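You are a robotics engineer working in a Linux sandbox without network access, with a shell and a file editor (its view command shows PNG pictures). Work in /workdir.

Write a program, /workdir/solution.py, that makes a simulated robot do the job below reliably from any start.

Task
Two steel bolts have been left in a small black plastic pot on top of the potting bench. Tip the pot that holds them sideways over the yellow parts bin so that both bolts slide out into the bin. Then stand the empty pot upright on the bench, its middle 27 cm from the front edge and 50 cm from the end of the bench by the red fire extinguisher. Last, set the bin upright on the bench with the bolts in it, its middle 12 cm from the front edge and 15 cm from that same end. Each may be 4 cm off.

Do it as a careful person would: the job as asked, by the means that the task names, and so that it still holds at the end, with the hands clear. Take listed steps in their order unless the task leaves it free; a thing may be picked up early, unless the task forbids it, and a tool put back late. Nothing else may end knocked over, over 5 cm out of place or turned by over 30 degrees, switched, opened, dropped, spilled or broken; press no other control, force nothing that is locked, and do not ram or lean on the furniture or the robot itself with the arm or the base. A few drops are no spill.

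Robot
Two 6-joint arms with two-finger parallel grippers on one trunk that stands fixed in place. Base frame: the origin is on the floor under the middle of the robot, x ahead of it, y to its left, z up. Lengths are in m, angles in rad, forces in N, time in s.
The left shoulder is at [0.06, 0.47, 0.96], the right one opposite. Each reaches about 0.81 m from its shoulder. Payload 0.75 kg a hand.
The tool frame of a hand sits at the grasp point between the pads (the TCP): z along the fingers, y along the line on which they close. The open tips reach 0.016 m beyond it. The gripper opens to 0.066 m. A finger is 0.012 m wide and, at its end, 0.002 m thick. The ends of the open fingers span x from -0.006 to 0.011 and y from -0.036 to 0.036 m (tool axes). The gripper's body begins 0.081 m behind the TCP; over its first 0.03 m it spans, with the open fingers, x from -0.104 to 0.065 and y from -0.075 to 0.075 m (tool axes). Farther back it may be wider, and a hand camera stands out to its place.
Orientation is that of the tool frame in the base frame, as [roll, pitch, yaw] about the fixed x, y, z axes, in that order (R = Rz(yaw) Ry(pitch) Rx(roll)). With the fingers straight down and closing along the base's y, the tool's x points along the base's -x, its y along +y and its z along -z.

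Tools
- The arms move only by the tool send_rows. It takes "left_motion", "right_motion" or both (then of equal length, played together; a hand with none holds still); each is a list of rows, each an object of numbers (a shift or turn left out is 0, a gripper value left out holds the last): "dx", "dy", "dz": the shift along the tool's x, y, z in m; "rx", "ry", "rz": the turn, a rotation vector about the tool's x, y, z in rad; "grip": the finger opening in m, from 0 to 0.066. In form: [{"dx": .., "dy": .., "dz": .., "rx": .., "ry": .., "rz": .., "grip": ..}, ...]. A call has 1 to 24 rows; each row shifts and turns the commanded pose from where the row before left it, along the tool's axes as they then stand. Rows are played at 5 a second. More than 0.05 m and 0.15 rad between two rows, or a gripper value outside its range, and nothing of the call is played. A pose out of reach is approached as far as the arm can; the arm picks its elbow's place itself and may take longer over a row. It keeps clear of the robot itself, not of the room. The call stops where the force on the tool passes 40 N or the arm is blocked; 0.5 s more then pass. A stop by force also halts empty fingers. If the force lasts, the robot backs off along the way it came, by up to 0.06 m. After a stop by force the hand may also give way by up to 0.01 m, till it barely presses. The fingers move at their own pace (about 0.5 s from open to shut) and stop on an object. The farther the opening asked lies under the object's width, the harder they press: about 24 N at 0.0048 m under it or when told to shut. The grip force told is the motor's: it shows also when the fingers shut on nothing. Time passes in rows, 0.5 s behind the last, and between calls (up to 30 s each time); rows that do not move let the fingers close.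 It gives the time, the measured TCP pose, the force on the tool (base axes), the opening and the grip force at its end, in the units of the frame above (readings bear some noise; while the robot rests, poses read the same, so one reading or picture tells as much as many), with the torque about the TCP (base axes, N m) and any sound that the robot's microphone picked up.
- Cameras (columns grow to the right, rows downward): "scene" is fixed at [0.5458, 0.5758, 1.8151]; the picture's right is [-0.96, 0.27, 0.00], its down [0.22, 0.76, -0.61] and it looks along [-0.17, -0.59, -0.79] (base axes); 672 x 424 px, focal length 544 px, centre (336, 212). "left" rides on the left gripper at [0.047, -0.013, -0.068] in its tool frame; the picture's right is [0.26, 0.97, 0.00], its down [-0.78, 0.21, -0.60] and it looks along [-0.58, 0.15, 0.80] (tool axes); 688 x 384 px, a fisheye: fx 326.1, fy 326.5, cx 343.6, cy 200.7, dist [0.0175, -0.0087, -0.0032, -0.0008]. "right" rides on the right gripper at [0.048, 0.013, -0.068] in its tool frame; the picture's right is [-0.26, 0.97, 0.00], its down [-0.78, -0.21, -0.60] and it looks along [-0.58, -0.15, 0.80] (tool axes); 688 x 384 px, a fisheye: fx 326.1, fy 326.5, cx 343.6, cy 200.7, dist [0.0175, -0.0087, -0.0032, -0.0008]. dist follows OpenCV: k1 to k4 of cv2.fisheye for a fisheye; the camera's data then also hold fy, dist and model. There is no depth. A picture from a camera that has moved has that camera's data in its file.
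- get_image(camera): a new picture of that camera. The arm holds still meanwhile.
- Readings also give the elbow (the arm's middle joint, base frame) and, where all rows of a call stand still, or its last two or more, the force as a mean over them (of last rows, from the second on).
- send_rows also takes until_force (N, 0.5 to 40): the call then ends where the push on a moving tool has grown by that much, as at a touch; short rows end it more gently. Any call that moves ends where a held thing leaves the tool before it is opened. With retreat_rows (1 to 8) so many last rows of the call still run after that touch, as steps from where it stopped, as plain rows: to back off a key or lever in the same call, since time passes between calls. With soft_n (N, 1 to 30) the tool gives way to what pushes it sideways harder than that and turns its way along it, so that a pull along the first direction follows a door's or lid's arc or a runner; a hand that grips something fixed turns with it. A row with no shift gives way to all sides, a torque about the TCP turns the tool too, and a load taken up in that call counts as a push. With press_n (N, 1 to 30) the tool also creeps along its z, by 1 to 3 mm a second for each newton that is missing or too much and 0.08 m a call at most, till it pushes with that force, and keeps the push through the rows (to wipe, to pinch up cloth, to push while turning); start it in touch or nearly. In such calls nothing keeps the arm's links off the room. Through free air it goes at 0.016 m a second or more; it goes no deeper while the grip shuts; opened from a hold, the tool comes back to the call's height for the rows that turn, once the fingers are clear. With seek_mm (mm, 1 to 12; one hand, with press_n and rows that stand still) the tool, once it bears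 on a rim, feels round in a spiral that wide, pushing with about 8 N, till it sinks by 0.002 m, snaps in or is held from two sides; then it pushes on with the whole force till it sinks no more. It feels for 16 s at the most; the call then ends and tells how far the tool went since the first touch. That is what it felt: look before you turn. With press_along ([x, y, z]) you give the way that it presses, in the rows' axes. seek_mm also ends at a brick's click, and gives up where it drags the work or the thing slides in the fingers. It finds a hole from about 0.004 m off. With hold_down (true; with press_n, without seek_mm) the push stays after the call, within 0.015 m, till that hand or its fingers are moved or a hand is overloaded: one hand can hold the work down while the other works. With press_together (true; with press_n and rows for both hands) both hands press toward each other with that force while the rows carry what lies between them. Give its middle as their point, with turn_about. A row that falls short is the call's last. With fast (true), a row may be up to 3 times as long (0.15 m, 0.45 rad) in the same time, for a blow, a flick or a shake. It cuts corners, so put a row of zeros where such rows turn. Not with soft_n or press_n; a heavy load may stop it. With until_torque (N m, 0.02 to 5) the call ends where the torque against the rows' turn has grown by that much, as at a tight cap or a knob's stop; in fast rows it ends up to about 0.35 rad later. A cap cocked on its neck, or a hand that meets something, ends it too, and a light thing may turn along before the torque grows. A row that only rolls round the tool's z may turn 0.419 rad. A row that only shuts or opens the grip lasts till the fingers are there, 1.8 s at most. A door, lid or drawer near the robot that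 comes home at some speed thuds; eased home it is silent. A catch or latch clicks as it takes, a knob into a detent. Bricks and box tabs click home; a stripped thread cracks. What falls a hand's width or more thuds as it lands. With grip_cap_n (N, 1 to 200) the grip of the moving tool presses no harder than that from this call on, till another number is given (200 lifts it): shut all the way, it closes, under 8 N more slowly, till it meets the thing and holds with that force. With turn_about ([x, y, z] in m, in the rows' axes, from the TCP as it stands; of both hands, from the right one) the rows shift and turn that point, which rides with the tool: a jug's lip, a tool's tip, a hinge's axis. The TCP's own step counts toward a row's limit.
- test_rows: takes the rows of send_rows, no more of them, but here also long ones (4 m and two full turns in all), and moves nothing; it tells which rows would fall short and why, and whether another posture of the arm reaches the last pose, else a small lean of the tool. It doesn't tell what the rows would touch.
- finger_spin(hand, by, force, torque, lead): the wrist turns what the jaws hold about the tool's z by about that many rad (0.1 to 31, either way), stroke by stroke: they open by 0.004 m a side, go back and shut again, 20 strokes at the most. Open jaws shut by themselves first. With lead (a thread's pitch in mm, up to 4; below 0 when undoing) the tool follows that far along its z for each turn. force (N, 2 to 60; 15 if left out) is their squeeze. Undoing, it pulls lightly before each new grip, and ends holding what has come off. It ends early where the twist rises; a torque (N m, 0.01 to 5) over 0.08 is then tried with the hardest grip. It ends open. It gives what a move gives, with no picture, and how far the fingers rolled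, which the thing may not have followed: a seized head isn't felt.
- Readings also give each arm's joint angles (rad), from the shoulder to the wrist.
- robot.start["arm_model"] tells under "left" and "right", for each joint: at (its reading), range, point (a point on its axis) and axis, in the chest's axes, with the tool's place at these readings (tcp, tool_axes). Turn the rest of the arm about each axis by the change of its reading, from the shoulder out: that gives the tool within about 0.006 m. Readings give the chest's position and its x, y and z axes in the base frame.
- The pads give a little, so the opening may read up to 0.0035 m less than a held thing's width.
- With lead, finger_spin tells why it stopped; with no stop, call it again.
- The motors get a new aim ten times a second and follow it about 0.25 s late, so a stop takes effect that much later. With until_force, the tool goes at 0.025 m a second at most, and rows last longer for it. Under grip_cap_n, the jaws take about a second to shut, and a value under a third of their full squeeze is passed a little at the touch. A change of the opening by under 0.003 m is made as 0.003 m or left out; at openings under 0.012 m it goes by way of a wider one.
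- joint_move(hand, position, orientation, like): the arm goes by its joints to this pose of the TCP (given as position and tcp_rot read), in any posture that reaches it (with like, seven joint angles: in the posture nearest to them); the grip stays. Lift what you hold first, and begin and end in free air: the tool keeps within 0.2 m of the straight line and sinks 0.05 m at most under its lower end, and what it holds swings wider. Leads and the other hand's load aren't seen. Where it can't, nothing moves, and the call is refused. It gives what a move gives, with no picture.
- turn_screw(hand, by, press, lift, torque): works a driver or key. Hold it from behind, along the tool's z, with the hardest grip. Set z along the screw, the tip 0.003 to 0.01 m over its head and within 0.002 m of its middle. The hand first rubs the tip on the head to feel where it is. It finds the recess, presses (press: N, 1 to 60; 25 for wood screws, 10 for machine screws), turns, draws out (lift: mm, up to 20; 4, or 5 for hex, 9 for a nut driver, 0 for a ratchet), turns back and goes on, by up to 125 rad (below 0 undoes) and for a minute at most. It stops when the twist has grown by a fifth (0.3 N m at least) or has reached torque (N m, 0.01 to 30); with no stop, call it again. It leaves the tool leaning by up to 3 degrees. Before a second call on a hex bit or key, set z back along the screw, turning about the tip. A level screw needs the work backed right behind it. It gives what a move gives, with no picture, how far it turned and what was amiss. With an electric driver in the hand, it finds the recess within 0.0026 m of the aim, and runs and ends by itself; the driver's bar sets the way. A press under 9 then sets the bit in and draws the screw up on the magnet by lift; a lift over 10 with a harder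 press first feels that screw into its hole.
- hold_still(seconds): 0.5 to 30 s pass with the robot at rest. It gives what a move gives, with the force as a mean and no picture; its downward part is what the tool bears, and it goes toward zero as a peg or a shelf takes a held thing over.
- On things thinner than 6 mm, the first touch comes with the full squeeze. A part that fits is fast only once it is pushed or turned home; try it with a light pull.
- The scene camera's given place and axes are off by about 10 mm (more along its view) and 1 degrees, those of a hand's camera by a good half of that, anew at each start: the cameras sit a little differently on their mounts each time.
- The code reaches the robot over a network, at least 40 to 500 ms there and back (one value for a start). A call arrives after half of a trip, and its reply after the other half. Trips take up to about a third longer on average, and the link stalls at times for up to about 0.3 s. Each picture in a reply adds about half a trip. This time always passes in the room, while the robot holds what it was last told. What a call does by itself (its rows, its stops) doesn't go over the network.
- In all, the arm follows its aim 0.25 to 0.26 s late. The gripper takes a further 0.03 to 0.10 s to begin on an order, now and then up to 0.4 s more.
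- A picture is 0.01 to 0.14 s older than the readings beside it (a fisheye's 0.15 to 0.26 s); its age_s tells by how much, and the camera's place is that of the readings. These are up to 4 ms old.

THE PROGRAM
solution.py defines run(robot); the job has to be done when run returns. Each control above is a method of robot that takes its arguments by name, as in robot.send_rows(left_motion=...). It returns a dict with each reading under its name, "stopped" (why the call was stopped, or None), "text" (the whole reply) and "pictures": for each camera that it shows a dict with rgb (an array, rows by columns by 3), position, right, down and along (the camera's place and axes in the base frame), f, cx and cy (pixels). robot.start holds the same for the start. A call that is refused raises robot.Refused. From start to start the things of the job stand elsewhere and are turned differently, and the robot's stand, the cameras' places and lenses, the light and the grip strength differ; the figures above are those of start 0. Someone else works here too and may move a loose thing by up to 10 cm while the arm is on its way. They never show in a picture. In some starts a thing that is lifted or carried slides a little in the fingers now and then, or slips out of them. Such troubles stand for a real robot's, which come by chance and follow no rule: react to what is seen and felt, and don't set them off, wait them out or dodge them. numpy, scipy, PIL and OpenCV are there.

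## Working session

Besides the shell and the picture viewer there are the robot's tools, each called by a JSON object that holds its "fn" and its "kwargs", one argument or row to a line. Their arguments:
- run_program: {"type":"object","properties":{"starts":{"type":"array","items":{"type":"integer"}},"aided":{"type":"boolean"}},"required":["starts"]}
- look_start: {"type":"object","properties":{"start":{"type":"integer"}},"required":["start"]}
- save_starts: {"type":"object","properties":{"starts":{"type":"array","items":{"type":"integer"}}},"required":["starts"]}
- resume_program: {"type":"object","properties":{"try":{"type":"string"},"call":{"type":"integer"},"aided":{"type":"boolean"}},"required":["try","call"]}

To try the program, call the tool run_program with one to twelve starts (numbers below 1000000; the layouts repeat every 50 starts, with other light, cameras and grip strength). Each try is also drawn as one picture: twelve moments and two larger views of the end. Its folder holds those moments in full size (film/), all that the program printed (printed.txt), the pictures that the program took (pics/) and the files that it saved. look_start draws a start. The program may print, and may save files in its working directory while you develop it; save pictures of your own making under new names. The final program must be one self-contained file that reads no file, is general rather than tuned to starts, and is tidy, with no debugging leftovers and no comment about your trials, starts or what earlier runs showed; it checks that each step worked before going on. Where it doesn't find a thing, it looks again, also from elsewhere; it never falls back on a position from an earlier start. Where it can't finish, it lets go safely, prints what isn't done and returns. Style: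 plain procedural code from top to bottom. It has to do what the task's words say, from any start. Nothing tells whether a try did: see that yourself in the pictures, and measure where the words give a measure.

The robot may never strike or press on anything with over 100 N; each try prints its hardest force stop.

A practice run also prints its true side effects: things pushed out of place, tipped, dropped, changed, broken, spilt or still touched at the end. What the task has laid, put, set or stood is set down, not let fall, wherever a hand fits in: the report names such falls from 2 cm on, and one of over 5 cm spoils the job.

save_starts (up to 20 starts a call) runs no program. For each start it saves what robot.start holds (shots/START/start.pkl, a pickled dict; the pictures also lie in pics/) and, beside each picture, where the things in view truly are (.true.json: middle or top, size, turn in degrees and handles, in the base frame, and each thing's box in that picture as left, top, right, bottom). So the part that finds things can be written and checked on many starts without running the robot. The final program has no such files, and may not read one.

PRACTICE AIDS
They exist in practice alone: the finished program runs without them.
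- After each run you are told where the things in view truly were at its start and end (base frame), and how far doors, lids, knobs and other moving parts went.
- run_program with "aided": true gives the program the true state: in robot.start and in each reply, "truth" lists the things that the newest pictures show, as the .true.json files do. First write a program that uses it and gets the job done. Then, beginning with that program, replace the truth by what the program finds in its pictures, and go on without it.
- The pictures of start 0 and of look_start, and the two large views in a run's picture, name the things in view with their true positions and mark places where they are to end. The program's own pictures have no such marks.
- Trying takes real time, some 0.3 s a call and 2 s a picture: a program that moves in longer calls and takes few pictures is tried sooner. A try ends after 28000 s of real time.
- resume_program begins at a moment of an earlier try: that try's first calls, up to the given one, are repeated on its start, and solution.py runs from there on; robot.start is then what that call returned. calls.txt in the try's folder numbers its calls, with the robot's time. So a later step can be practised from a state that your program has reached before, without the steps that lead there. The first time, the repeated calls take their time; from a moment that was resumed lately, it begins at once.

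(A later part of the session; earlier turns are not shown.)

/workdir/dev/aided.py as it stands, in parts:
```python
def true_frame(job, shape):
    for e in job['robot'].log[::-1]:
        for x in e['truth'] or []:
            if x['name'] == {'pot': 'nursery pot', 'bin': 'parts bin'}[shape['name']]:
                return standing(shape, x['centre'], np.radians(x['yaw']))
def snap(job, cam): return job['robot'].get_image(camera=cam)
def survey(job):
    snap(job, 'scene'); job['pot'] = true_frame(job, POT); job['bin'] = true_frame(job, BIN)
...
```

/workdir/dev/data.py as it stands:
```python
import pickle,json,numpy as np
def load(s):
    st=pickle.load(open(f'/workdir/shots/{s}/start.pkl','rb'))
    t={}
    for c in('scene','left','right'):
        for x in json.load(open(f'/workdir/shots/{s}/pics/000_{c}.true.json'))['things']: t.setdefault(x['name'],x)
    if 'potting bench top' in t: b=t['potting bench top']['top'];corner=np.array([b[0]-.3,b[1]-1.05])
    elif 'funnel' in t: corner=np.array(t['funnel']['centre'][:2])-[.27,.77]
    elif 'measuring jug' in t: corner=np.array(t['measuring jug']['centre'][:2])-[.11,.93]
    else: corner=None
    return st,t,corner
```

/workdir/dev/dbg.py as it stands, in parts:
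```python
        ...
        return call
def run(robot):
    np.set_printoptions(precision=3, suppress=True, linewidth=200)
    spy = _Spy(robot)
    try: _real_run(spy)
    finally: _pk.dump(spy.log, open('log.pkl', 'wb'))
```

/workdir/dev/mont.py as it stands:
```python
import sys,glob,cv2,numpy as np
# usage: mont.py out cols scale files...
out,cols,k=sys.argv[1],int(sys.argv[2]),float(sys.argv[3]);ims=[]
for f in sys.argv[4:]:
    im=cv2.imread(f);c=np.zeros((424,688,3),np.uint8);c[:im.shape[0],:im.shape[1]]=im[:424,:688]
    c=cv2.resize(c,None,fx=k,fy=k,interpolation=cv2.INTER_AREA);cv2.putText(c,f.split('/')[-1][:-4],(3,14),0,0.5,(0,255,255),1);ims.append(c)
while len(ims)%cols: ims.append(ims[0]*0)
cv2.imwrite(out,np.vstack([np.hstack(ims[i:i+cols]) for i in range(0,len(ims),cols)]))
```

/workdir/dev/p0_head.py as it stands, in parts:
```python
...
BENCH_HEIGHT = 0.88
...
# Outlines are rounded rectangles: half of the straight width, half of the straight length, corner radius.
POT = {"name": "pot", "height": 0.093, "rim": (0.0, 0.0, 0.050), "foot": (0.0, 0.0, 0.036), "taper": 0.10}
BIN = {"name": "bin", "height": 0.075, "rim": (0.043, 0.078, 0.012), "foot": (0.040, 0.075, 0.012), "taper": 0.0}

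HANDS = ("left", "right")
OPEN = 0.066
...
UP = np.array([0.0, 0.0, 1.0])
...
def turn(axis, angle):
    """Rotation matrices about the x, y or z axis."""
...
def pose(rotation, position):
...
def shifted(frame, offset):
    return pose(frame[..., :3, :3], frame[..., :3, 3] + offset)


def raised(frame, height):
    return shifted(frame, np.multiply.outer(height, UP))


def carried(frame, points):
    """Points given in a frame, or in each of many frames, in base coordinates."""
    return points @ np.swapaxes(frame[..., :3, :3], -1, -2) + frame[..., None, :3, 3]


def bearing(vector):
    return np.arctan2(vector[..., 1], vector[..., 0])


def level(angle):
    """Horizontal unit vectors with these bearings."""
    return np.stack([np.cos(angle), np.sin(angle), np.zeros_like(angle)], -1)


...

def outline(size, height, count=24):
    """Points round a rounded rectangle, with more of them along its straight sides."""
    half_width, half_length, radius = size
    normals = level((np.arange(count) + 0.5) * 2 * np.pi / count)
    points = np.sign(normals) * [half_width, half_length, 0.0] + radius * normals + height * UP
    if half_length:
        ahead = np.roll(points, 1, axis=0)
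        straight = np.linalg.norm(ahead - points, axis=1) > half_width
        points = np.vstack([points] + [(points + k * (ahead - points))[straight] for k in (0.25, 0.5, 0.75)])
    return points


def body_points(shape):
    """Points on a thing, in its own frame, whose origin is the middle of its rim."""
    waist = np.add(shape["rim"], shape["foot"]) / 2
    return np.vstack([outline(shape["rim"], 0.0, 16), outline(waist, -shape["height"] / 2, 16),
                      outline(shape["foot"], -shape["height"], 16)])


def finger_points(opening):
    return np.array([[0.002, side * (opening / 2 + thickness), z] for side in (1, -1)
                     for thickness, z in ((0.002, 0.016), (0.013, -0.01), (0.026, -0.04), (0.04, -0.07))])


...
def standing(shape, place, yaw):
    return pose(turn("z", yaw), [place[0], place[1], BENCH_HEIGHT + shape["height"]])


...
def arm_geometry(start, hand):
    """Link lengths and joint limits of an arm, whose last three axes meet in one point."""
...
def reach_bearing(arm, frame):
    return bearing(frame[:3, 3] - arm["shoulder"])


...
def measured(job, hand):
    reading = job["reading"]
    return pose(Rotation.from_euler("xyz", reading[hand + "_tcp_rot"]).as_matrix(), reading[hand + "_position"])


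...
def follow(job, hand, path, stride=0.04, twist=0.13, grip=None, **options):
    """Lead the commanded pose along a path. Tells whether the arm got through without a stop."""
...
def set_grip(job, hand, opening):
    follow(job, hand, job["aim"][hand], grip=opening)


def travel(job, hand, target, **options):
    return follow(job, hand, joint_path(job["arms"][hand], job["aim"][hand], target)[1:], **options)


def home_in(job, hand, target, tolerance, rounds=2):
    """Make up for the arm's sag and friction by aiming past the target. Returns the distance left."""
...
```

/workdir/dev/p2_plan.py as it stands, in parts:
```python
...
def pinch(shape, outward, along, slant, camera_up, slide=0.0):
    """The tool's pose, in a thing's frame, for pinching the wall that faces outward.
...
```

```bash
cd /workdir/dev; cat > lv.py <<'E'
import sys,pickle,numpy as np
exec(open('/workdir/dev/p0_head.py').read())
np.set_printoptions(precision=3,suppress=True,linewidth=200)
log=pickle.load(open(f'/workdir/runs/{sys.argv[1]}/log.pkl','rb'));a,b=int(sys.argv[2]),int(sys.argv[3]);h=sys.argv[4] if len(sys.argv)>4 else 'left';nm='nursery pot' if len(sys.argv)<6 else 'parts bin'
for e in log[a:b]:
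    if e['name']=='get_image': print(e['n'],'img',list(e['pictures']));continue
    T=measured(e,h);t=[x for x in e['truth'] or [] if x['name']==nm];bl=[x['centre'] for x in e['truth'] or [] if 'bolt' in x['name']]
    s=''
    if t: x=t[0];s=f"c {np.array(x['centre'])} inhand {(np.linalg.inv(T)@np.r_[x['centre'],1])[:3]} tilt {x['tilt']} foot {x['foot_top_z'][0]}"
    print(e['n'],e['reading']['clock'],'>'.join(e['stack'][-3:-1])[:22],list(e['kw'].values())[:1],'z',T[2,3],'w',e['reading'][h+'_gripper_width'],s,'boltz',[b[2] for b in bl])
E
python3 - <<'E'
exec(open('p0_head.py').read()+open('p2_plan.py').read())
print(np.linalg.inv(pinch(POT,0.,-1,np.radians(45),True))@[0,0,-.0465,1])
E
python3 lv.py 007_start1 5 45 | grep -v img; cd ..; ls runs/007_start1/pics/*left.png | xargs -n1 basename | tr '\n' ' '; python3 dev/mont.py /tmp/a.png 3 0.75 $(ls runs/007_start1/pics/*left.png | sed -n '2,12p') $(ls runs/007_start1/pics/*right.png | sed -n '2,5p')
```

```text
[-0.02337674  0.04311795  0.02337674  1.        ]
5 8.3 take [4] z 1.0104 w 0.066 c [0.462 0.253 0.926] inhand [-0.063  0.036  0.063] tilt 0 foot 0.88 boltz [0.893, 0.902]
7 10.2 take [4] z 0.9612 w 0.066 c [0.462 0.253 0.926] inhand [-0.029  0.042  0.028] tilt 0 foot 0.88 boltz [0.893, 0.902]
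8 11.1 take>home_in [1] z 0.9594 w 0.066 c [0.462 0.253 0.926] inhand [-0.029  0.04   0.026] tilt 0 foot 0.879 boltz [0.893, 0.902]
9 12.1 take>home_in [1] z 0.9581 w 0.066 c [0.462 0.252 0.926] inhand [-0.029  0.041  0.026] tilt 1 foot 0.879 boltz [0.893, 0.902]
11 13.8 take>set_grip [1] z 0.954 w 0.0139 c [0.455 0.252 0.931] inhand [-0.025  0.041  0.016] tilt 9 foot 0.876 boltz [0.898, 0.903]
13 15.7  [4] z 0.9808 w 0.007 c [0.47  0.257 0.951] inhand [-0.016  0.041  0.031] tilt 20 foot 0.884 boltz [0.918, 0.924]
16 18.0  [4] z 1.0556 w 0.007 c [0.472 0.259 1.026] inhand [-0.015  0.039  0.032] tilt 20 foot 0.958 boltz [0.993, 0.998]
18 21.7  [12] z 1.0838 w 0.007 c [0.565 0.085 1.043] inhand [-0.006  0.036  0.03 ] tilt 76 foot 0.977 boltz [1.027, 1.025]
19 22.7 home_in [1] z 1.0784 w 0.007 c [0.567 0.079 1.038] inhand [-0.006  0.035  0.03 ] tilt 76 foot 0.972 boltz [1.022, 1.02]
22 26.0  [9] z 1.0835 w 0.007 c [0.559 0.064 1.049] inhand [-0.002  0.034  0.03 ] tilt 91 foot 0.995 boltz [1.04]
23 28.6  [9] z 1.0889 w 0.007 c [0.546 0.054 1.063] inhand [0.   0.03 0.03] tilt 105 foot 1.002 boltz [0.91]
24 30.3  [5] z 1.0884 w 0.007 c [0.537 0.049 1.067] inhand [0.001 0.028 0.03 ] tilt 112 foot 1.003 boltz [0.892]
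25 32.0  [5] z 1.0906 w 0.007 c [0.527 0.045 1.075] inhand [0.001 0.025 0.03 ] tilt 119 foot 1.005 boltz [0.892]
26 34.8  [10] z 1.1055 w 0.007 c [0.51  0.035 1.101] inhand [-0.002  0.021  0.03 ] tilt 133 foot 1.026 boltz [0.892]
29 38.1  [9] z 1.0574 w 0.007 c [0.567 0.075 1.016] inhand [-0.005  0.036  0.03 ] tilt 76 foot 0.951 boltz [0.89]
30 43.8  [24] z 1.0383 w 0.007 c [0.646 0.171 1.053] inhand [-0.025  0.038  0.028] tilt 55 foot 0.971 boltz [0.89]
31 49.4  [24] z 1.0458 w 0.007 c [0.597 0.18  0.993] inhand [-0.019  0.039  0.035] tilt 36 foot 0.922 boltz [0.89]
32 51.6  [6] z 1.0688 w 0.007 c [0.598 0.145 1.03 ] inhand [-0.023  0.039  0.038] tilt 17 foot 0.966 boltz [0.89]
34 53.9 put [6] z 0.9744 w 0.007 c [0.596 0.142 0.936] inhand [-0.024  0.042  0.037] tilt 17 foot 0.872 boltz [0.89]
36 55.5 put [3] z 0.9714 w 0.0068 c [0.597 0.141 0.934] inhand [-0.023  0.044  0.037] tilt 18 foot 0.871 boltz [0.89]
37 56.9 put [3] z 0.9697 w 0.0068 c [0.598 0.14  0.934] inhand [-0.022  0.046  0.036] tilt 18 foot 0.871 boltz [0.89]
38 58.2 put [3] z 0.9692 w 0.0068 c [0.598 0.14  0.934] inhand [-0.022  0.046  0.036] tilt 18 foot 0.872 boltz [0.89]
39 59.3 put>set_grip [1] z 0.9643 w 0.0398 c [0.606 0.143 0.933] inhand [-0.014  0.038  0.037] tilt 14 foot 0.874 boltz [0.89]
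40 60.9 put [4] z 0.9923 w 0.0398 c [0.611 0.138 0.927] inhand [-0.031  0.033  0.067] tilt 0 foot 0.88 boltz [0.89]
41 62.0 put [2] z 1.0291 w 0.066 c [0.611 0.138 0.927] inhand [-0.057  0.028  0.093] tilt 0 foot 0.88 boltz [0.89]
43 67.1 park>travel [20] z 1.1565 w 0.066 c [0.611 0.138 0.927] inhand [-0.305 -0.329  0.235] tilt 0 foot 0.88 boltz [0.89]
000_left.png 004_left.png 007_left.png 012_left.png 014_left.png 016_left.png 019_left.png 023_left.png 032_left.png 040_left.png 042_left.png 051_left.png 
```

View /tmp/a.png

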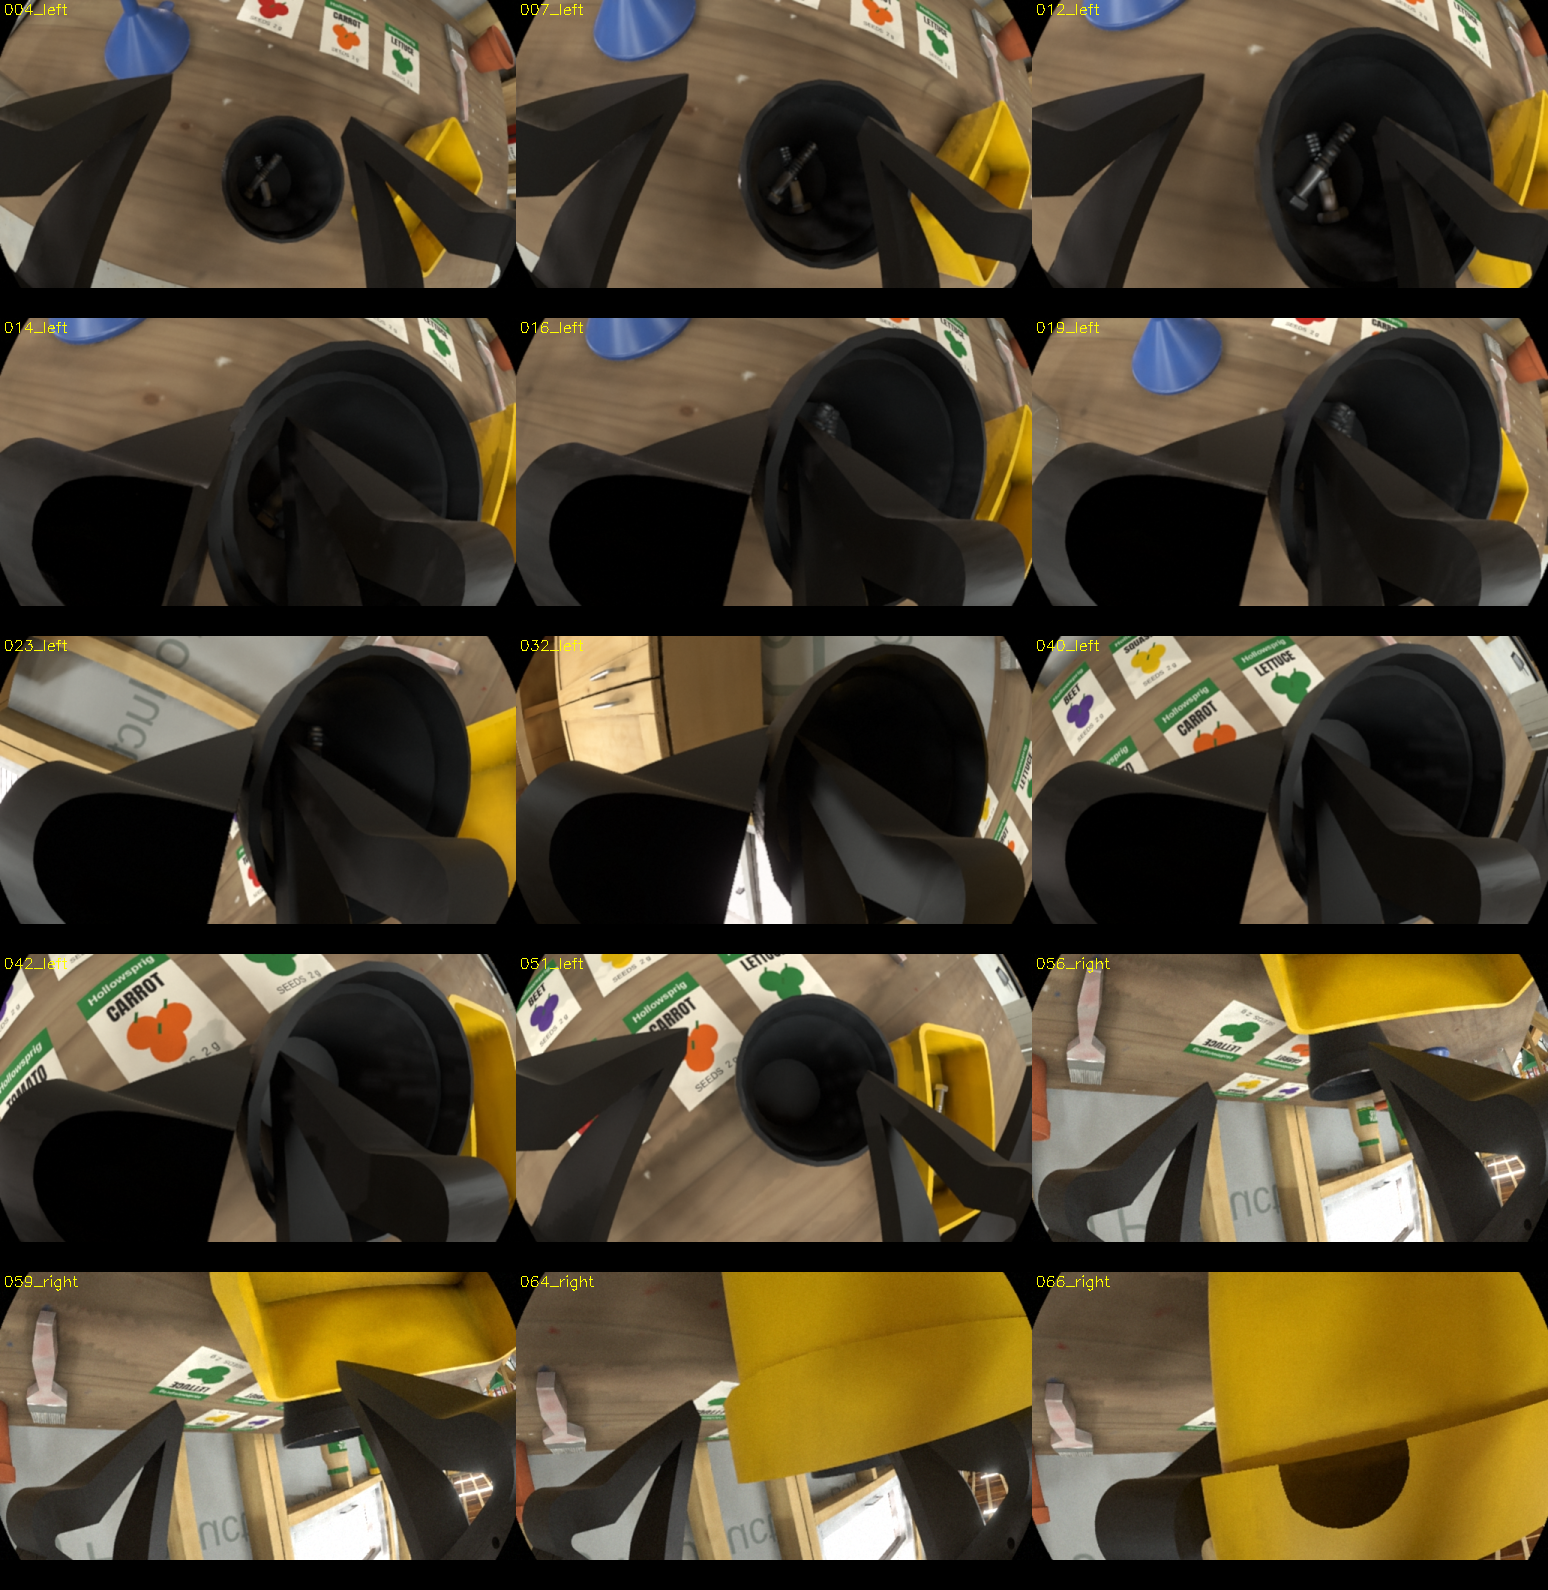

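{"fn": "save_starts", "kwargs": {
  "starts": [50,51,52,53,54,55,56,57,58,59,60,61,62,63,64,65,66,67,68,69]
}}

```text
shots/50: start.pkl, pics/000_scene.true.json, pics/000_right.true.json, pics/000_left.true.json
shots/51: start.pkl, pics/000_scene.true.json, pics/000_right.true.json, pics/000_left.true.json
shots/52: start.pkl, pics/000_scene.true.json, pics/000_right.true.json, pics/000_left.true.json
shots/53: start.pkl, pics/000_scene.true.json, pics/000_right.true.json, pics/000_left.true.json
shots/54: start.pkl, pics/000_scene.true.json, pics/000_right.true.json, pics/000_left.true.json
shots/55: start.pkl, pics/000_scene.true.json, pics/000_right.true.json, pics/000_left.true.json
shots/56: start.pkl, pics/000_scene.true.json, pics/000_right.true.json, pics/000_left.true.json
shots/57: start.pkl, pics/000_scene.true.json, pics/000_right.true.json, pics/000_left.true.json
shots/58: start.pkl, pics/000_scene.true.json, pics/000_right.true.json, pics/000_left.true.json
shots/59: start.pkl, pics/000_scene.true.json, pics/000_right.true.json, pics/000_left.true.json
shots/60: start.pkl, pics/000_scene.true.json, pics/000_right.true.json, pics/000_left.true.json
shots/61: start.pkl, pics/000_scene.true.json, pics/000_right.true.json, pics/000_left.true.json
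shots/62: start.pkl, pics/000_scene.true.json, pics/000_right.true.json, pics/000_left.true.json
shots/63: start.pkl, pics/000_scene.true.json, pics/000_right.true.json, pics/000_left.true.json
shots/64: start.pkl, pics/000_scene.true.json, pics/000_right.true.json, pics/000_left.true.json
shots/65: start.pkl, pics/000_scene.true.json, pics/000_right.true.json, pics/000_left.true.json
shots/66: start.pkl, pics/000_scene.true.json, pics/000_right.true.json, pics/000_left.true.json
shots/67: start.pkl, pics/000_scene.true.json, pics/000_right.true.json, pics/000_left.true.json
shots/68: start.pkl, pics/000_scene.true.json, pics/000_right.true.json, pics/000_left.true.json
shots/69: start.pkl, pics/000_scene.true.json, pics/000_right.true.json, pics/000_left.true.json
```

{"fn": "save_starts", "kwargs": {
  "starts": [70,71,72,73,74,75,76,77,78,79,80,81,82,83,84,85,86,87,88,89]
}}

```text
shots/70: start.pkl, pics/000_scene.true.json, pics/000_right.true.json, pics/000_left.true.json
shots/71: start.pkl, pics/000_scene.true.json, pics/000_right.true.json, pics/000_left.true.json
shots/72: start.pkl, pics/000_scene.true.json, pics/000_right.true.json, pics/000_left.true.json
shots/73: start.pkl, pics/000_scene.true.json, pics/000_right.true.json, pics/000_left.true.json
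shots/74: start.pkl, pics/000_scene.true.json, pics/000_right.true.json, pics/000_left.true.json
shots/75: start.pkl, pics/000_scene.true.json, pics/000_right.true.json, pics/000_left.true.json
shots/76: start.pkl, pics/000_scene.true.json, pics/000_right.true.json, pics/000_left.true.json
shots/77: start.pkl, pics/000_scene.true.json, pics/000_right.true.json, pics/000_left.true.json
shots/78: start.pkl, pics/000_scene.true.json, pics/000_right.true.json, pics/000_left.true.json
shots/79: start.pkl, pics/000_scene.true.json, pics/000_right.true.json, pics/000_left.true.json
shots/80: start.pkl, pics/000_scene.true.json, pics/000_right.true.json, pics/000_left.true.json
shots/81: start.pkl, pics/000_scene.true.json, pics/000_right.true.json, pics/000_left.true.json
shots/82: start.pkl, pics/000_scene.true.json, pics/000_right.true.json, pics/000_left.true.json
shots/83: start.pkl, pics/000_scene.true.json, pics/000_right.true.json, pics/000_left.true.json
shots/84: start.pkl, pics/000_scene.true.json, pics/000_right.true.json, pics/000_left.true.json
shots/85: start.pkl, pics/000_scene.true.json, pics/000_right.true.json, pics/000_left.true.json
shots/86: start.pkl, pics/000_scene.true.json, pics/000_right.true.json, pics/000_left.true.json
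shots/87: start.pkl, pics/000_scene.true.json, pics/000_right.true.json, pics/000_left.true.json
shots/88: start.pkl, pics/000_scene.true.json, pics/000_right.true.json, pics/000_left.true.json
shots/89: start.pkl, pics/000_scene.true.json, pics/000_right.true.json, pics/000_left.true.json
```

```bash
cd /workdir/dev; cat > z.py <<'E'
from data import *
import cv2
ims=[]
for s in [43,27,40,20,16,25]:
    st,t,c=load(s);cam=st['pictures']['scene']
    for n in('nursery pot','parts bin'):
        d=np.array(t[n]['centre'])-cam['position'];z=d@cam['along'];u=d@cam['right']/z*cam['f']+cam['cx'];v=d@cam['down']/z*cam['f']+cam['cy']
        k=(2400 if n[0]=='n' else 1300)*z/cam['f']
        im=cv2.warpAffine(cam['rgb'][...,::-1],np.array([[k,0,150-k*u],[0,k,150-k*v]]),(300,300),flags=cv2.INTER_CUBIC)
        if n[0]=='n': im=(255*(im/255)**0.55).astype(np.uint8)
        ims.append(im)
cv2.imwrite('/tmp/a.png',np.vstack([np.hstack(ims[0::2]),np.hstack(ims[1::2])]))
E
python3 z.py
```

```text
(no output)
```

View /tmp/a.png

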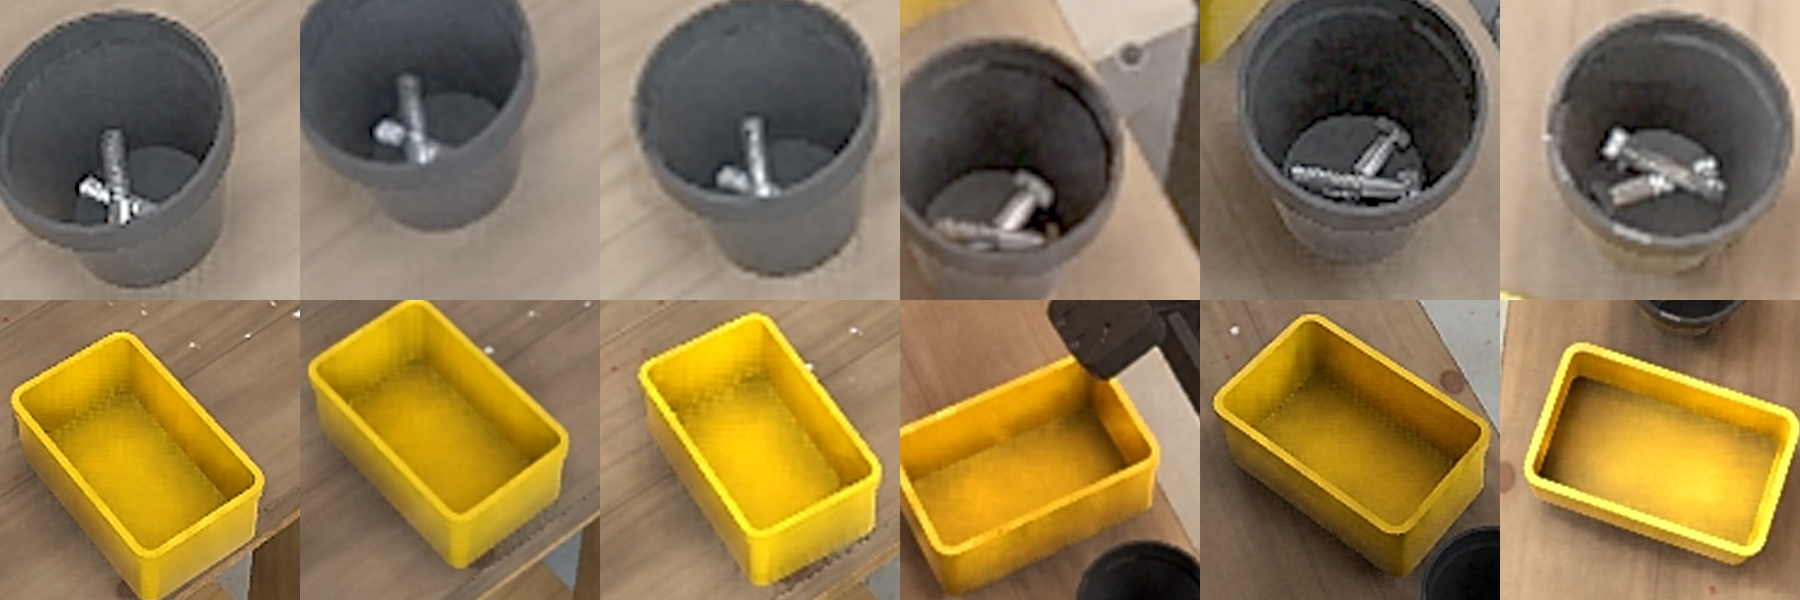

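```bash
cd /workdir/dev; python3 - <<'E'
s=open('p0_head.py').read()
a=s.index('def outline(');b=s.index('def body_points')
s=s[:a]+'''def outline(size, height):
    """Points round a rounded rectangle, and the outward normal at each."""
    half_width, half_length, radius = size
    normals = level(np.arange(12 if half_length else 48) * np.pi / (6 if half_length else 24))
    points = np.sign(normals.round(6)) * [half_width, half_length, 0.0] + radius * normals
    if half_length:
        for index, count in ((0, 6), (3, 3), (6, 6), (9, 3)):
            along = np.cross(UP, normals[index]) * [half_width, half_length, 0.0]
            steps = np.delete(np.linspace(-1, 1, 2 * count + 1), count)
            points = np.vstack([points, points[index] + np.outer(steps, along)])
            normals = np.vstack([normals, np.tile(normals[index], (len(steps), 1))])
    return points + height * UP, normals


'''+s[b:]
a=s.index('    return np.vstack([outline(shape["rim"], 0.0, 16)');b=s.index('def finger_points')
s=s[:a]+'''    return np.vstack([outline(size, -depth * shape["height"])[0][::2]
                      for size, depth in ((shape["rim"], 0.0), (waist, 0.5), (shape["foot"], 1.0))])


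'''+s[b:]
s=s.replace('"foot": (0.0, 0.0, 0.036)','"foot": (0.0, 0.0, 0.032)').replace('"foot": (0.040, 0.075, 0.012)','"foot": (0.043, 0.078, 0.009)')
open('p0_head.py','w').write(s)
E
cat > p1_see.py <<'E'
# ---------------------------------------------------------------- seeing

def project(picture, points):
    """Pixel columns and rows of points in a picture."""
    rays = points - picture["position"]
    x, y, z = (rays @ picture[axis] for axis in ("right", "down", "along"))
    if picture.get("model") == "fisheye":
        aside = np.maximum(np.hypot(x, y), 1e-9)
        angle = np.minimum(np.arctan2(aside, z), 1.5)
        scale = angle * (1 + sum(k * angle ** (2 * n + 2) for n, k in enumerate(picture["dist"]))) / aside
    else:
        scale = 1 / np.maximum(z, 1e-6)
    return picture["cx"] + picture["f"] * scale * x, picture["cy"] + picture.get("fy", picture["f"]) * scale * y


def sample(picture, layer, points):
    """Values of an image layer at points; not a number where a point is out of view."""
    columns, rows = project(picture, points)
    height, width = layer.shape[:2]
    seen = (columns > 1) & (columns < width - 2) & (rows > 1) & (rows < height - 2)
    if picture.get("model") == "fisheye":
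        seen &= np.hypot(columns - picture["cx"], rows - picture["cy"]) < 1.04 * picture["f"]
    flat = [np.float32(np.where(seen, axis, 0)).reshape(-1, axis.shape[-1]) for axis in (columns, rows)]
    values = np.concatenate([cv2.remap(layer, flat[0][i:i + 30000], flat[1][i:i + 30000], cv2.INTER_LINEAR)
                             for i in range(0, len(flat[0]), 30000)]).reshape(seen.shape + layer.shape[2:])
    values[~seen] = np.nan
    return values


def ramp(values, low, high):
    return np.float32(np.clip((values - low) / (high - low), 0, 1))


def colour_layers(picture):
    """How much each pixel looks like the black pot and like the yellow bin, and the bench's colour."""
    rgb = cv2.GaussianBlur(np.float32(picture["rgb"]), (0, 0), 0.7)
    red, green, blue = np.moveaxis(rgb, -1, 0)
    yellow = (np.minimum(red, green) - blue) / (np.maximum(red, green) + 12)
    x, y = np.meshgrid(np.arange(0.3, 0.7, 0.01), np.arange(-0.3, 0.5, 0.01))
    top = sample(picture, rgb, np.stack([x, y, np.full_like(x, BENCH_HEIGHT)], -1)).reshape(-1, 3)
    top = top[(top[:, 0] > 1.2 * top[:, 2] + 8) & (top[:, 2] > 0.45 * top[:, 1]) & (top[:, 0] > top[:, 1])]
    wood = np.median(top, axis=0) if len(top) > 20 else np.array([130.0, 100.0, 70.0])
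    wood_yellow = (wood[1] - wood[2]) / (wood[0] + 12)
    return {"rgb": rgb, "wood": wood,
            "pot": ramp(red + 0.5 * (red - blue), 0.8 * wood[0], 0.4 * wood[0]),
            "bin": ramp(yellow, wood_yellow + 0.13, wood_yellow + 0.3)}


def snap(job, camera):
    picture = dict(job["robot"].get_image(camera=camera)["pictures"][camera])
    picture.update(colour_layers(picture))
    return picture


def silhouette(shape, frames, eye):
    """A thing's outline as seen from an eye, laid into the plane of its rim: points and normals in its frame."""
    rim, normals = outline(shape["rim"], 0.0)
    foot = outline(shape["foot"], -shape["height"])[0]
    eye = ((eye - frames[..., :3, 3])[..., None, :] @ frames[..., :3, :3])
    foot = eye + (foot - eye) * eye[..., 2:] / (eye[..., 2:] + shape["height"])
    wider = ((foot - rim) * normals).sum(-1) > 0
    return np.where(wider[..., None], foot, rim), normals


def match(picture, shape, frames, margin=0.005):
    """How well a thing fits the picture in each of these poses, from -1 to 1."""
    points, normals = silhouette(shape, frames, picture["position"])
    inside, outside, core = (sample(picture, picture[shape["name"]], carried(frames, ring))
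                             for ring in (points - margin * normals, points + margin * normals, 0.6 * points))
    belied = 1 - np.stack([inside, core])
    if shape is BIN:
        belied = belied * (1 - np.stack([sample(picture, picture["pot"], carried(frames, ring))
                                         for ring in (points - margin * normals, 0.6 * points)]))
    return np.nan_to_num(inside * (1 - outside)).mean(-1) - np.nan_to_num(belied).mean(-1).mean(0)


def edge_points(picture, shape, frame, reach):
    """The thing's edges in the picture within reach of its outline: their indices and their places."""
    points, normals = silhouette(shape, frame, picture["position"])
    steps = np.linspace(-1.5 * reach, 1.5 * reach, 37)
    lines = points[:, None] + steps[:, None] * normals[:, None]
    profile = sample(picture, picture[shape["name"]], carried(frame, lines.reshape(-1, 3)).reshape(lines.shape))
    sums = np.cumsum(np.pad(profile, ((0, 0), (1, 0))), axis=1)
    inner, outer = (sums[:, 6:31] - sums[:, :25]) / 6, (sums[:, 13:] - sums[:, 7:32]) / 6
    drop = np.nan_to_num(inner - outer)
    best = np.argmax(drop * (1 - 0.3 * np.abs(steps[6:31]) / reach), axis=1)
    places = points + steps[6 + best, None] * normals
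    good = drop[np.arange(len(best)), best] > 0.4
    if shape is BIN:
        good &= np.nan_to_num(sample(picture, picture["pot"], carried(frame, places + 0.003 * normals))) < 0.7
    return np.flatnonzero(good), carried(frame, places[good])


def varied(frame, change):
    """A pose shifted by change[:3] and turned about its origin by change[3:], both in base axes."""
    return pose(Rotation.from_rotvec(change[3:]).as_matrix() @ frame[:3, :3], frame[:3, 3] + change[:3])


def edge_misfit(shape, frame, eye, index, places):
    points, normals = silhouette(shape, frame, eye)
    local = (np.vstack([eye, places]) - frame[:3, 3]) @ frame[:3, :3]
    rays = local[1:] - local[0]
    hits = local[0] - rays * local[0, 2] / np.minimum(rays[:, 2:], -1e-6)
    return ((hits - points[index]) * normals[index]).sum(1)


def fit(picture, shape, guess, leeway, reaches=(0.012, 0.008, 0.005, 0.005)):
    """Fit a thing's pose to its edges, within a leeway of shifts and turns. Also gives the share of edge found."""
    eye = picture["position"]
    noise = max(0.0006, 0.0012 * np.linalg.norm(guess[:3, 3] - eye))
    change = np.zeros(6)
    for reach in reaches:
        index, places = edge_points(picture, shape, varied(guess, change * leeway), reach)
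        if len(index) < 8:
            return guess, 0.0

        def misfit(trial):
            errors = edge_misfit(shape, varied(guess, trial * leeway), eye, index, places) / noise
            return np.concatenate([np.sign(errors) * np.sqrt(2 * np.log1p(errors ** 2 / 2)), trial])

        change = least_squares(misfit, change, diff_step=1e-3, max_nfev=20).x
    frame = varied(guess, change * leeway)
    agreeing = np.abs(edge_misfit(shape, frame, eye, index, places)) < 2.5 * noise
    return frame, agreeing.sum() / len(outline(shape["rim"], 0.0)[0])


def detect(picture, shape, low, high):
    """Search the bench between two corners for an upright thing. Gives its pose and the share of its edge seen."""
    step = 0.006 if shape is POT else 0.009
    x, y = np.meshgrid(np.arange(low[0], high[0], step), np.arange(low[1], high[1], step))
    middles = np.stack([x, y, np.full_like(x, BENCH_HEIGHT + shape["height"])], -1).reshape(-1, 3)
    rim = outline(shape["rim"], 0.0)[0]
    filled = np.nan_to_num(sample(picture, picture[shape["name"]], middles[:, None] + 0.45 * rim[::4])).mean(1)
    middles = middles[filled > (0.6 if shape is POT else 0.2)]
    if not len(middles):
        return None, 0.0
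    yaws = np.radians([0] if shape is POT else np.arange(0, 180, 7.5))
    frames = pose(turn("z", yaws)[:, None], middles).reshape(-1, 4, 4)
    scores = match(picture, shape, frames)
    leeway = np.array([0.02, 0.02, 0.008, 0.0, 0.0, 0.0 if shape is POT else 0.2])
    frame, share = fit(picture, shape, frames[np.argmax(scores)], leeway)
    return frame, min(share, 0.1 + match(picture, shape, frame))


E
cat > tsee.py <<'E'
exec(open('p0_head.py').read()+open('p1_see.py').read())
from data import *
import time
np.set_printoptions(precision=3,suppress=True,linewidth=200)
R=[]
for s in range(90):
    st,t,c=load(s);pic=dict(st['pictures']['scene']);t0=time.time();pic.update(colour_layers(pic))
    P,sp=detect(pic,POT,[0.25,-0.4],[0.75,0.55]);t1=time.time();B,sb=detect(pic,BIN,[0.25,-0.4],[0.75,0.55]);t2=time.time()
    ep=P[:3,3]-np.r_[t['nursery pot']['centre'][:2],.973];eb=B[:3,3]-np.r_[t['parts bin']['centre'][:2],.955]
    ey=(np.degrees(bearing(B[:3,0]))-t['parts bin']['yaw']+90)%180-90
    R.append(np.r_[ep,eb,eb-ep,ey,sp,sb,t1-t0,t2-t1])
    if sp<0.7 or sb<0.8 or np.linalg.norm((eb-ep)[:2])>0.012 or np.linalg.norm(ep[:2])>0.03: print(s,ep,eb,f'{ey:.1f} {sp:.2f} {sb:.2f}',pic['wood'])
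R=np.array(R);print('mean',R.mean(0),'\nstd',R.std(0),'\nmax',abs(R).max(0))
E
python3 tsee.py
```

```text
0 [-0.003 -0.028 -0.018] [-0.001 -0.013  0.015] -0.2 0.75 0.65 [134.162 110.586  80.735]
1 [-0.001  0.01  -0.009] [-0.006  0.01   0.03 ] 0.7 0.44 1.00 [111.406  91.641  67.925]
2 [0.012 0.012 0.01 ] [0.01  0.001 0.076] -0.1 0.67 0.96 [136.002 117.157  97.981]
3 [0.016 0.009 0.   ] [0.018 0.021 0.026] 0.5 0.71 0.67 [158.799 135.15  107.002]
4 [ 0.004 -0.    -0.001] [-0.007 -0.008  0.057] 0.5 0.69 1.00 [127.495 114.989  93.101]
5 [ 0.007  0.011 -0.002] [-0.006  0.024  0.031] -0.0 0.77 1.00 [124.843 104.99   87.311]
6 [-0.008  0.003 -0.013] [-0.009  0.016  0.016] 0.0 0.69 0.65 [129.659 105.334  80.589]
7 [0.02  0.014 0.004] [0.018 0.031 0.034] -0.2 0.83 0.94 [120.798  97.438  72.405]
8 [ 0.03  -0.009 -0.021] [ 0.026 -0.001  0.03 ] 0.9 0.98 0.75 [150.154 129.012 105.071]
9 [ 0.01  -0.027  0.009] [ 0.011 -0.008  0.045] -0.1 0.79 0.75 [140.19  129.723 107.244]
11 [-0.025  0.007 -0.024] [-0.034  0.024  0.039] -0.5 0.98 0.98 [138.409 117.193  94.823]
13 [ 0.019  0.018 -0.017] [0.02  0.026 0.037] -0.0 0.69 0.83 [144.499 126.694 101.941]
14 [-0.003 -0.022 -0.016] [ 0.002 -0.014  0.014] 0.0 0.65 0.90 [145.144 121.681  92.443]
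15 [-0.    -0.008 -0.014] [0.008 0.008 0.03 ] 0.9 0.69 0.79 [176.894 149.273 118.42 ]
16 [-0.003 -0.001  0.003] [-0.     0.009  0.025] -0.4 0.58 0.73 [130.684 109.465  88.64 ]
17 [ 0.012  0.01  -0.006] [0.017 0.026 0.031] 0.3 0.67 1.00 [157.573 133.584 108.228]
18 [-0.021 -0.004 -0.021] [-0.02   0.004 -0.004] 0.5 0.67 0.90 [157.438 137.391 110.093]
19 [ 0.006 -0.001  0.003] [0.012 0.011 0.033] -0.1 0.67 0.79 [135.307 114.366  79.445]
20 [ 0.027  0.004 -0.015] [ 0.025  0.005 -0.006] -0.5 0.71 0.71 [160.942 121.561  82.757]
21 [ 0.003  0.015 -0.013] [0.003 0.032 0.024] -0.2 0.75 0.73 [102.956  85.107  62.099]
22 [ 0.006 -0.01  -0.017] [0.006 0.002 0.033] -0.5 0.69 0.67 [137.016 109.755  83.167]
23 [0.014 0.006 0.002] [0.012 0.022 0.03 ] 0.0 0.88 1.00 [126.348 109.224  86.841]
24 [ 0.003 -0.014  0.001] [-0.008 -0.007  0.031] -0.0 0.96 0.92 [126.728 108.349  85.73 ]
25 [ 0.006 -0.001 -0.018] [ 0.007 -0.01   0.03 ] 0.5 0.69 0.92 [188.226 155.731 120.061]
26 [-0.012 -0.012  0.01 ] [-0.018  0.006  0.047] 0.1 0.87 1.00 [133.101 108.727  85.487]
27 [ 0.021 -0.002 -0.003] [0.005 0.008 0.031] -0.3 1.00 0.98 [131.86  111.203  90.915]
28 [-0.001 -0.031 -0.02 ] [-0.003 -0.022  0.03 ] 0.4 0.81 1.00 [135.749 109.606  83.906]
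29 [-0.012  0.014 -0.025] [-0.007  0.034  0.011] -0.3 0.69 0.79 [146.397 124.361  96.415]
30 [ 0.003 -0.009 -0.006] [0.007 0.005 0.028] 1.1 0.71 0.85 [129.118 107.351  84.902]
31 [ 0.007  0.007 -0.016] [-0.007  0.018  0.021] -0.5 0.73 0.85 [176.796 137.957 106.326]
32 [ 0.005 -0.012 -0.018] [0.014 0.003 0.011] 1.8 0.67 0.71 [138.938 116.524  90.327]
33 [-0.006  0.    -0.004] [-0.025 -0.001  0.054] -0.7 0.73 1.00 [138.56  116.728  91.594]
34 [ 0.006 -0.001 -0.011] [0.    0.01  0.028] 0.7 0.96 0.98 [156.656 125.777  97.029]
35 [-0.006  0.004 -0.006] [-0.021  0.011  0.045] -0.5 0.83 1.00 [134.066 114.331  91.918]
37 [ 0.03  -0.015 -0.001] [0.011 0.007 0.042] -1.9 0.94 0.77 [135.427 115.514  92.231]
38 [ 0.004  0.03  -0.008] [-0.007  0.038  0.029] -0.1 0.75 0.94 [108.029  86.028  64.944]
39 [-0.     0.02  -0.016] [0.005 0.032 0.003] -0.5 0.65 0.75 [148.681 121.797  91.818]
40 [-0.005 -0.006 -0.006] [-0.017  0.003  0.026] 0.9 0.98 0.79 [163.787 138.182 109.915]
41 [ 0.005 -0.01  -0.013] [-0.003 -0.001  0.039] -0.2 1.00 0.79 [150.552 125.361  99.326]
42 [-0.005  0.017 -0.002] [-0.018  0.042  0.039] -2.0 0.73 0.98 [131.591 112.034  89.616]
43 [ 0.003  0.011 -0.011] [-0.006  0.018  0.007] -0.1 0.96 0.79 [143.132 118.573  93.414]
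45 [ 0.006  0.02  -0.011] [-0.008  0.028  0.035] 0.3 0.75 0.98 [163.792 139.009 108.778]
46 [ 0.011  0.01  -0.01 ] [0.016 0.021 0.012] -2.4 0.62 0.71 [127.358 107.802  84.88 ]
47 [ 0.001  0.005 -0.004] [0.005 0.024 0.031] -0.2 0.69 1.00 [122.32 106.94  88.23]
48 [-0.011 -0.008  0.008] [-0.015  0.007  0.038] 0.0 0.73 0.90 [129.184 110.775  86.975]
50 [-0.008 -0.013  0.005] [-0.024 -0.005  0.059] -1.1 0.94 1.00 [109.295  92.178  72.862]
51 [ 0.026 -0.017 -0.008] [ 0.007 -0.     0.036] 0.1 0.92 1.00 [156.38  129.347 103.137]
53 [-0.005 -0.015  0.001] [-0.008 -0.005  0.022] -1.5 0.71 0.69 [150.313 126.904  98.252]
54 [-0.009 -0.004 -0.01 ] [-0.009 -0.001  0.007] 2.1 0.62 0.42 [186.536 148.592 104.761]
55 [-0.004  0.001  0.001] [-0.008  0.015  0.032] 0.1 0.75 0.88 [116.07   92.636  69.999]
56 [-0.005  0.008 -0.004] [-0.005  0.016  0.009] 0.0 0.73 0.60 [138.583 121.002 101.194]
57 [-0.004 -0.013 -0.025] [-0.008 -0.005  0.011] 0.5 0.79 0.58 [110.442  89.178  69.62 ]
59 [ 0.009 -0.001  0.002] [-0.003 -0.006  0.064] -0.7 0.62 1.00 [130.058 116.077  96.461]
60 [-0.013 -0.019 -0.001] [-0.027 -0.016  0.049] -0.4 0.75 1.00 [130.937 108.682  86.334]
61 [ 0.001  0.008 -0.008] [-0.011  0.009  0.031] 0.8 0.73 0.96 [192.188 159.886 126.982]
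63 [-0.023  0.017  0.006] [-0.024  0.031  0.029] -0.4 0.75 0.94 [106.7    93.316  75.146]
64 [ 0.019  0.033 -0.009] [0.013 0.043 0.018] 0.6 0.96 1.00 [156.039 135.814 107.012]
66 [ 0.    -0.004 -0.015] [-0.009  0.006  0.012] -0.4 0.94 1.00 [134.644 113.229  87.787]
67 [ 0.014  0.001 -0.012] [0.016 0.003 0.   ] 0.3 0.62 0.92 [166.441 134.133  90.014]
68 [ 0.026  0.004 -0.005] [0.031 0.018 0.018] 1.5 0.65 0.77 [126.09  106.644  85.782]
69 [-0.006 -0.013 -0.009] [-0.003  0.006  0.026] -1.2 0.73 0.79 [116.109  98.547  81.059]
70 [-0.015 -0.002 -0.009] [-0.017  0.013  0.019] -0.2 0.81 0.75 [119.819 103.095  82.076]
71 [-0.005  0.009 -0.012] [-0.016  0.005 -0.016] -1.2 0.67 0.75 [154.546 124.009  82.148]
72 [ 0.    -0.021 -0.009] [ 0.001 -0.005  0.02 ] 0.7 0.73 0.94 [104.89   85.826  67.611]
73 [-0.004 -0.003 -0.018] [-0.006  0.011  0.009] -0.6 0.65 1.00 [133.656 109.24   85.672]
74 [0.002 0.008 0.006] [0.008 0.023 0.035] 0.5 0.67 0.96 [124.781 111.685  89.678]
75 [-0.001 -0.     0.003] [-0.008 -0.011  0.046] 0.0 0.71 0.81 [150.08  128.486 102.479]
76 [-0.    -0.011 -0.014] [-0.017 -0.008  0.029] -1.0 0.71 1.00 [142.586 110.601  84.602]
78 [-0.016  0.002 -0.011] [-0.015  0.018  0.021] -0.8 0.69 0.83 [142.157 124.135  99.789]
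79 [ 0.004 -0.008 -0.001] [-0.013 -0.009  0.056] -1.2 0.79 1.00 [162.071 135.694 107.114]
80 [-0.005  0.002 -0.005] [-0.001  0.018  0.024] 1.2 0.79 0.60 [129.686 104.441  79.54 ]
82 [ 0.009 -0.02  -0.002] [ 0.015 -0.004  0.025] 1.2 0.75 0.69 [141.53  121.861  98.27 ]
84 [-0.     0.027 -0.019] [-0.011  0.046  0.01 ] 0.3 0.92 0.77 [123.986 104.55   82.782]
85 [ 0.001 -0.011 -0.016] [-0.    -0.008 -0.003] -0.8 0.67 0.88 [209.414 168.6   123.306]
86 [-0.016 -0.001 -0.002] [-0.027  0.004  0.044] -0.3 0.83 0.96 [147.276 125.238  99.534]
87 [ 0.03  -0.01   0.006] [0.038 0.008 0.05 ] -0.3 0.65 0.77 [146.937 125.282  99.173]
88 [0.001 0.007 0.002] [-0.006  0.022  0.03 ] -0.4 0.77 0.75 [165.278 136.978 109.502]
89 [ 0.    -0.    -0.006] [-0.006  0.017  0.019] -0.9 0.92 0.88 [138.533 115.731  91.973]
mean [ 0.002  0.    -0.008 -0.002  0.009  0.029 -0.004  0.009  0.037 -0.04   0.762  0.87   0.095  0.73 ] 
std [0.012 0.013 0.009 0.014 0.015 0.016 0.007 0.008 0.015 0.769 0.11  0.132 0.025 0.115] 
max [0.03  0.033 0.031 0.038 0.046 0.076 0.02  0.025 0.066 2.412 1.    1.    0.17  1.106]
```

```bash
cd /workdir/dev; python3 - <<'E'
s=open('aided.py').read()
s=s[:s.index('def run(robot)')].replace("def snap(job, cam): return job['robot'].get_image(camera=cam)\n","")
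s+='''
def run(robot):
    global PINCH_DEPTH
    st = robot.start; h='left'
    job = dict(robot=robot, reading=st, arms={h: arm_geometry(st, h) for h in HANDS})
    job['aim'] = {h: measured(job, h) for h in HANDS}
    survey(job); first=True; place=job['pot'][:2,3].copy()
    for along in (-1,1):
      for depth,slant,rx in ((0.006,45,0),(0.012,45,0),(0.018,45,15),(0.026,45,15),(0.026,35,15),(0.018,35,10)):
        PINCH_DEPTH=depth; hold=pinch(POT,0.,along,np.radians(slant),True)@pose(turn('x',np.radians(rx)*along),[0,0,0])
        pot=true_frame(job,POT); out=reach_bearing(job['arms'][h],pot)+np.radians(30)
        T=standing(POT,pot[:2,3],out-bearing(hold[:3,2]))@hold
        travel(job,h,raised(T,0.06),grip=OPEN); pic=snap(job,h); P,sh=detect(pic,POT,pot[:2,3]-0.03,pot[:2,3]+0.03); T=shifted(T,P[:3,3]-pot[:3,3])
        follow(job,h,T,stride=0.015); home_in(job,h,T,0.003)
        pic=snap(job,h); free=np.array([.01,.01,.01,.3,.3,.3]); P0,s0=fit(pic,POT,P,free,(0.015,.01,.006,.004)); A=np.linalg.inv(measured(job,h))@P0
        set_grip(job,h,0.0); w0=job['reading']['left_gripper_width']; t0=[x for x in job['reading']['truth'] if x['name']=='nursery pot'][0]['tilt']
        follow(job,h,raised(T,0.05),stride=0.015); pic=snap(job,h); t=[x for x in job['reading']['truth'] if x['name']=='nursery pot'][0]
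        M=measured(job,h); P1,s1=fit(pic,POT,M@np.linalg.inv(hold),free,(0.02,0.015,.01,.006,.004)); B=np.linalg.inv(M)@P1; N=np.linalg.inv(hold)
        print(along,depth,slant,rx,'w',w0,job['reading']['left_gripper_width'],'tilt',t0,t['tilt'],'| nom',N[:3,3]*1000//1,N[:3,2].round(2),'| open',A[:3,3]*1000//1,A[:3,2].round(2),round(s0,2),'| held',B[:3,3]*1000//1,B[:3,2].round(2),round(s1,2),'true-fit',(t['centre']-(P1@[0,0,-.0465,1])[:3])*1000//1)
        follow(job,h,raised(shifted(T,np.r_[place-pot[:2,3],0]),-0.008),stride=0.01); set_grip(job,h,0.05); follow(job,h,raised(T,0.07),stride=0.02)
'''
open('exp2.py','w').write(s)
E
cat p0_head.py p1_see.py p2_plan.py exp2.py dbg.py > ../solution.py
```

```text
(no output)
```

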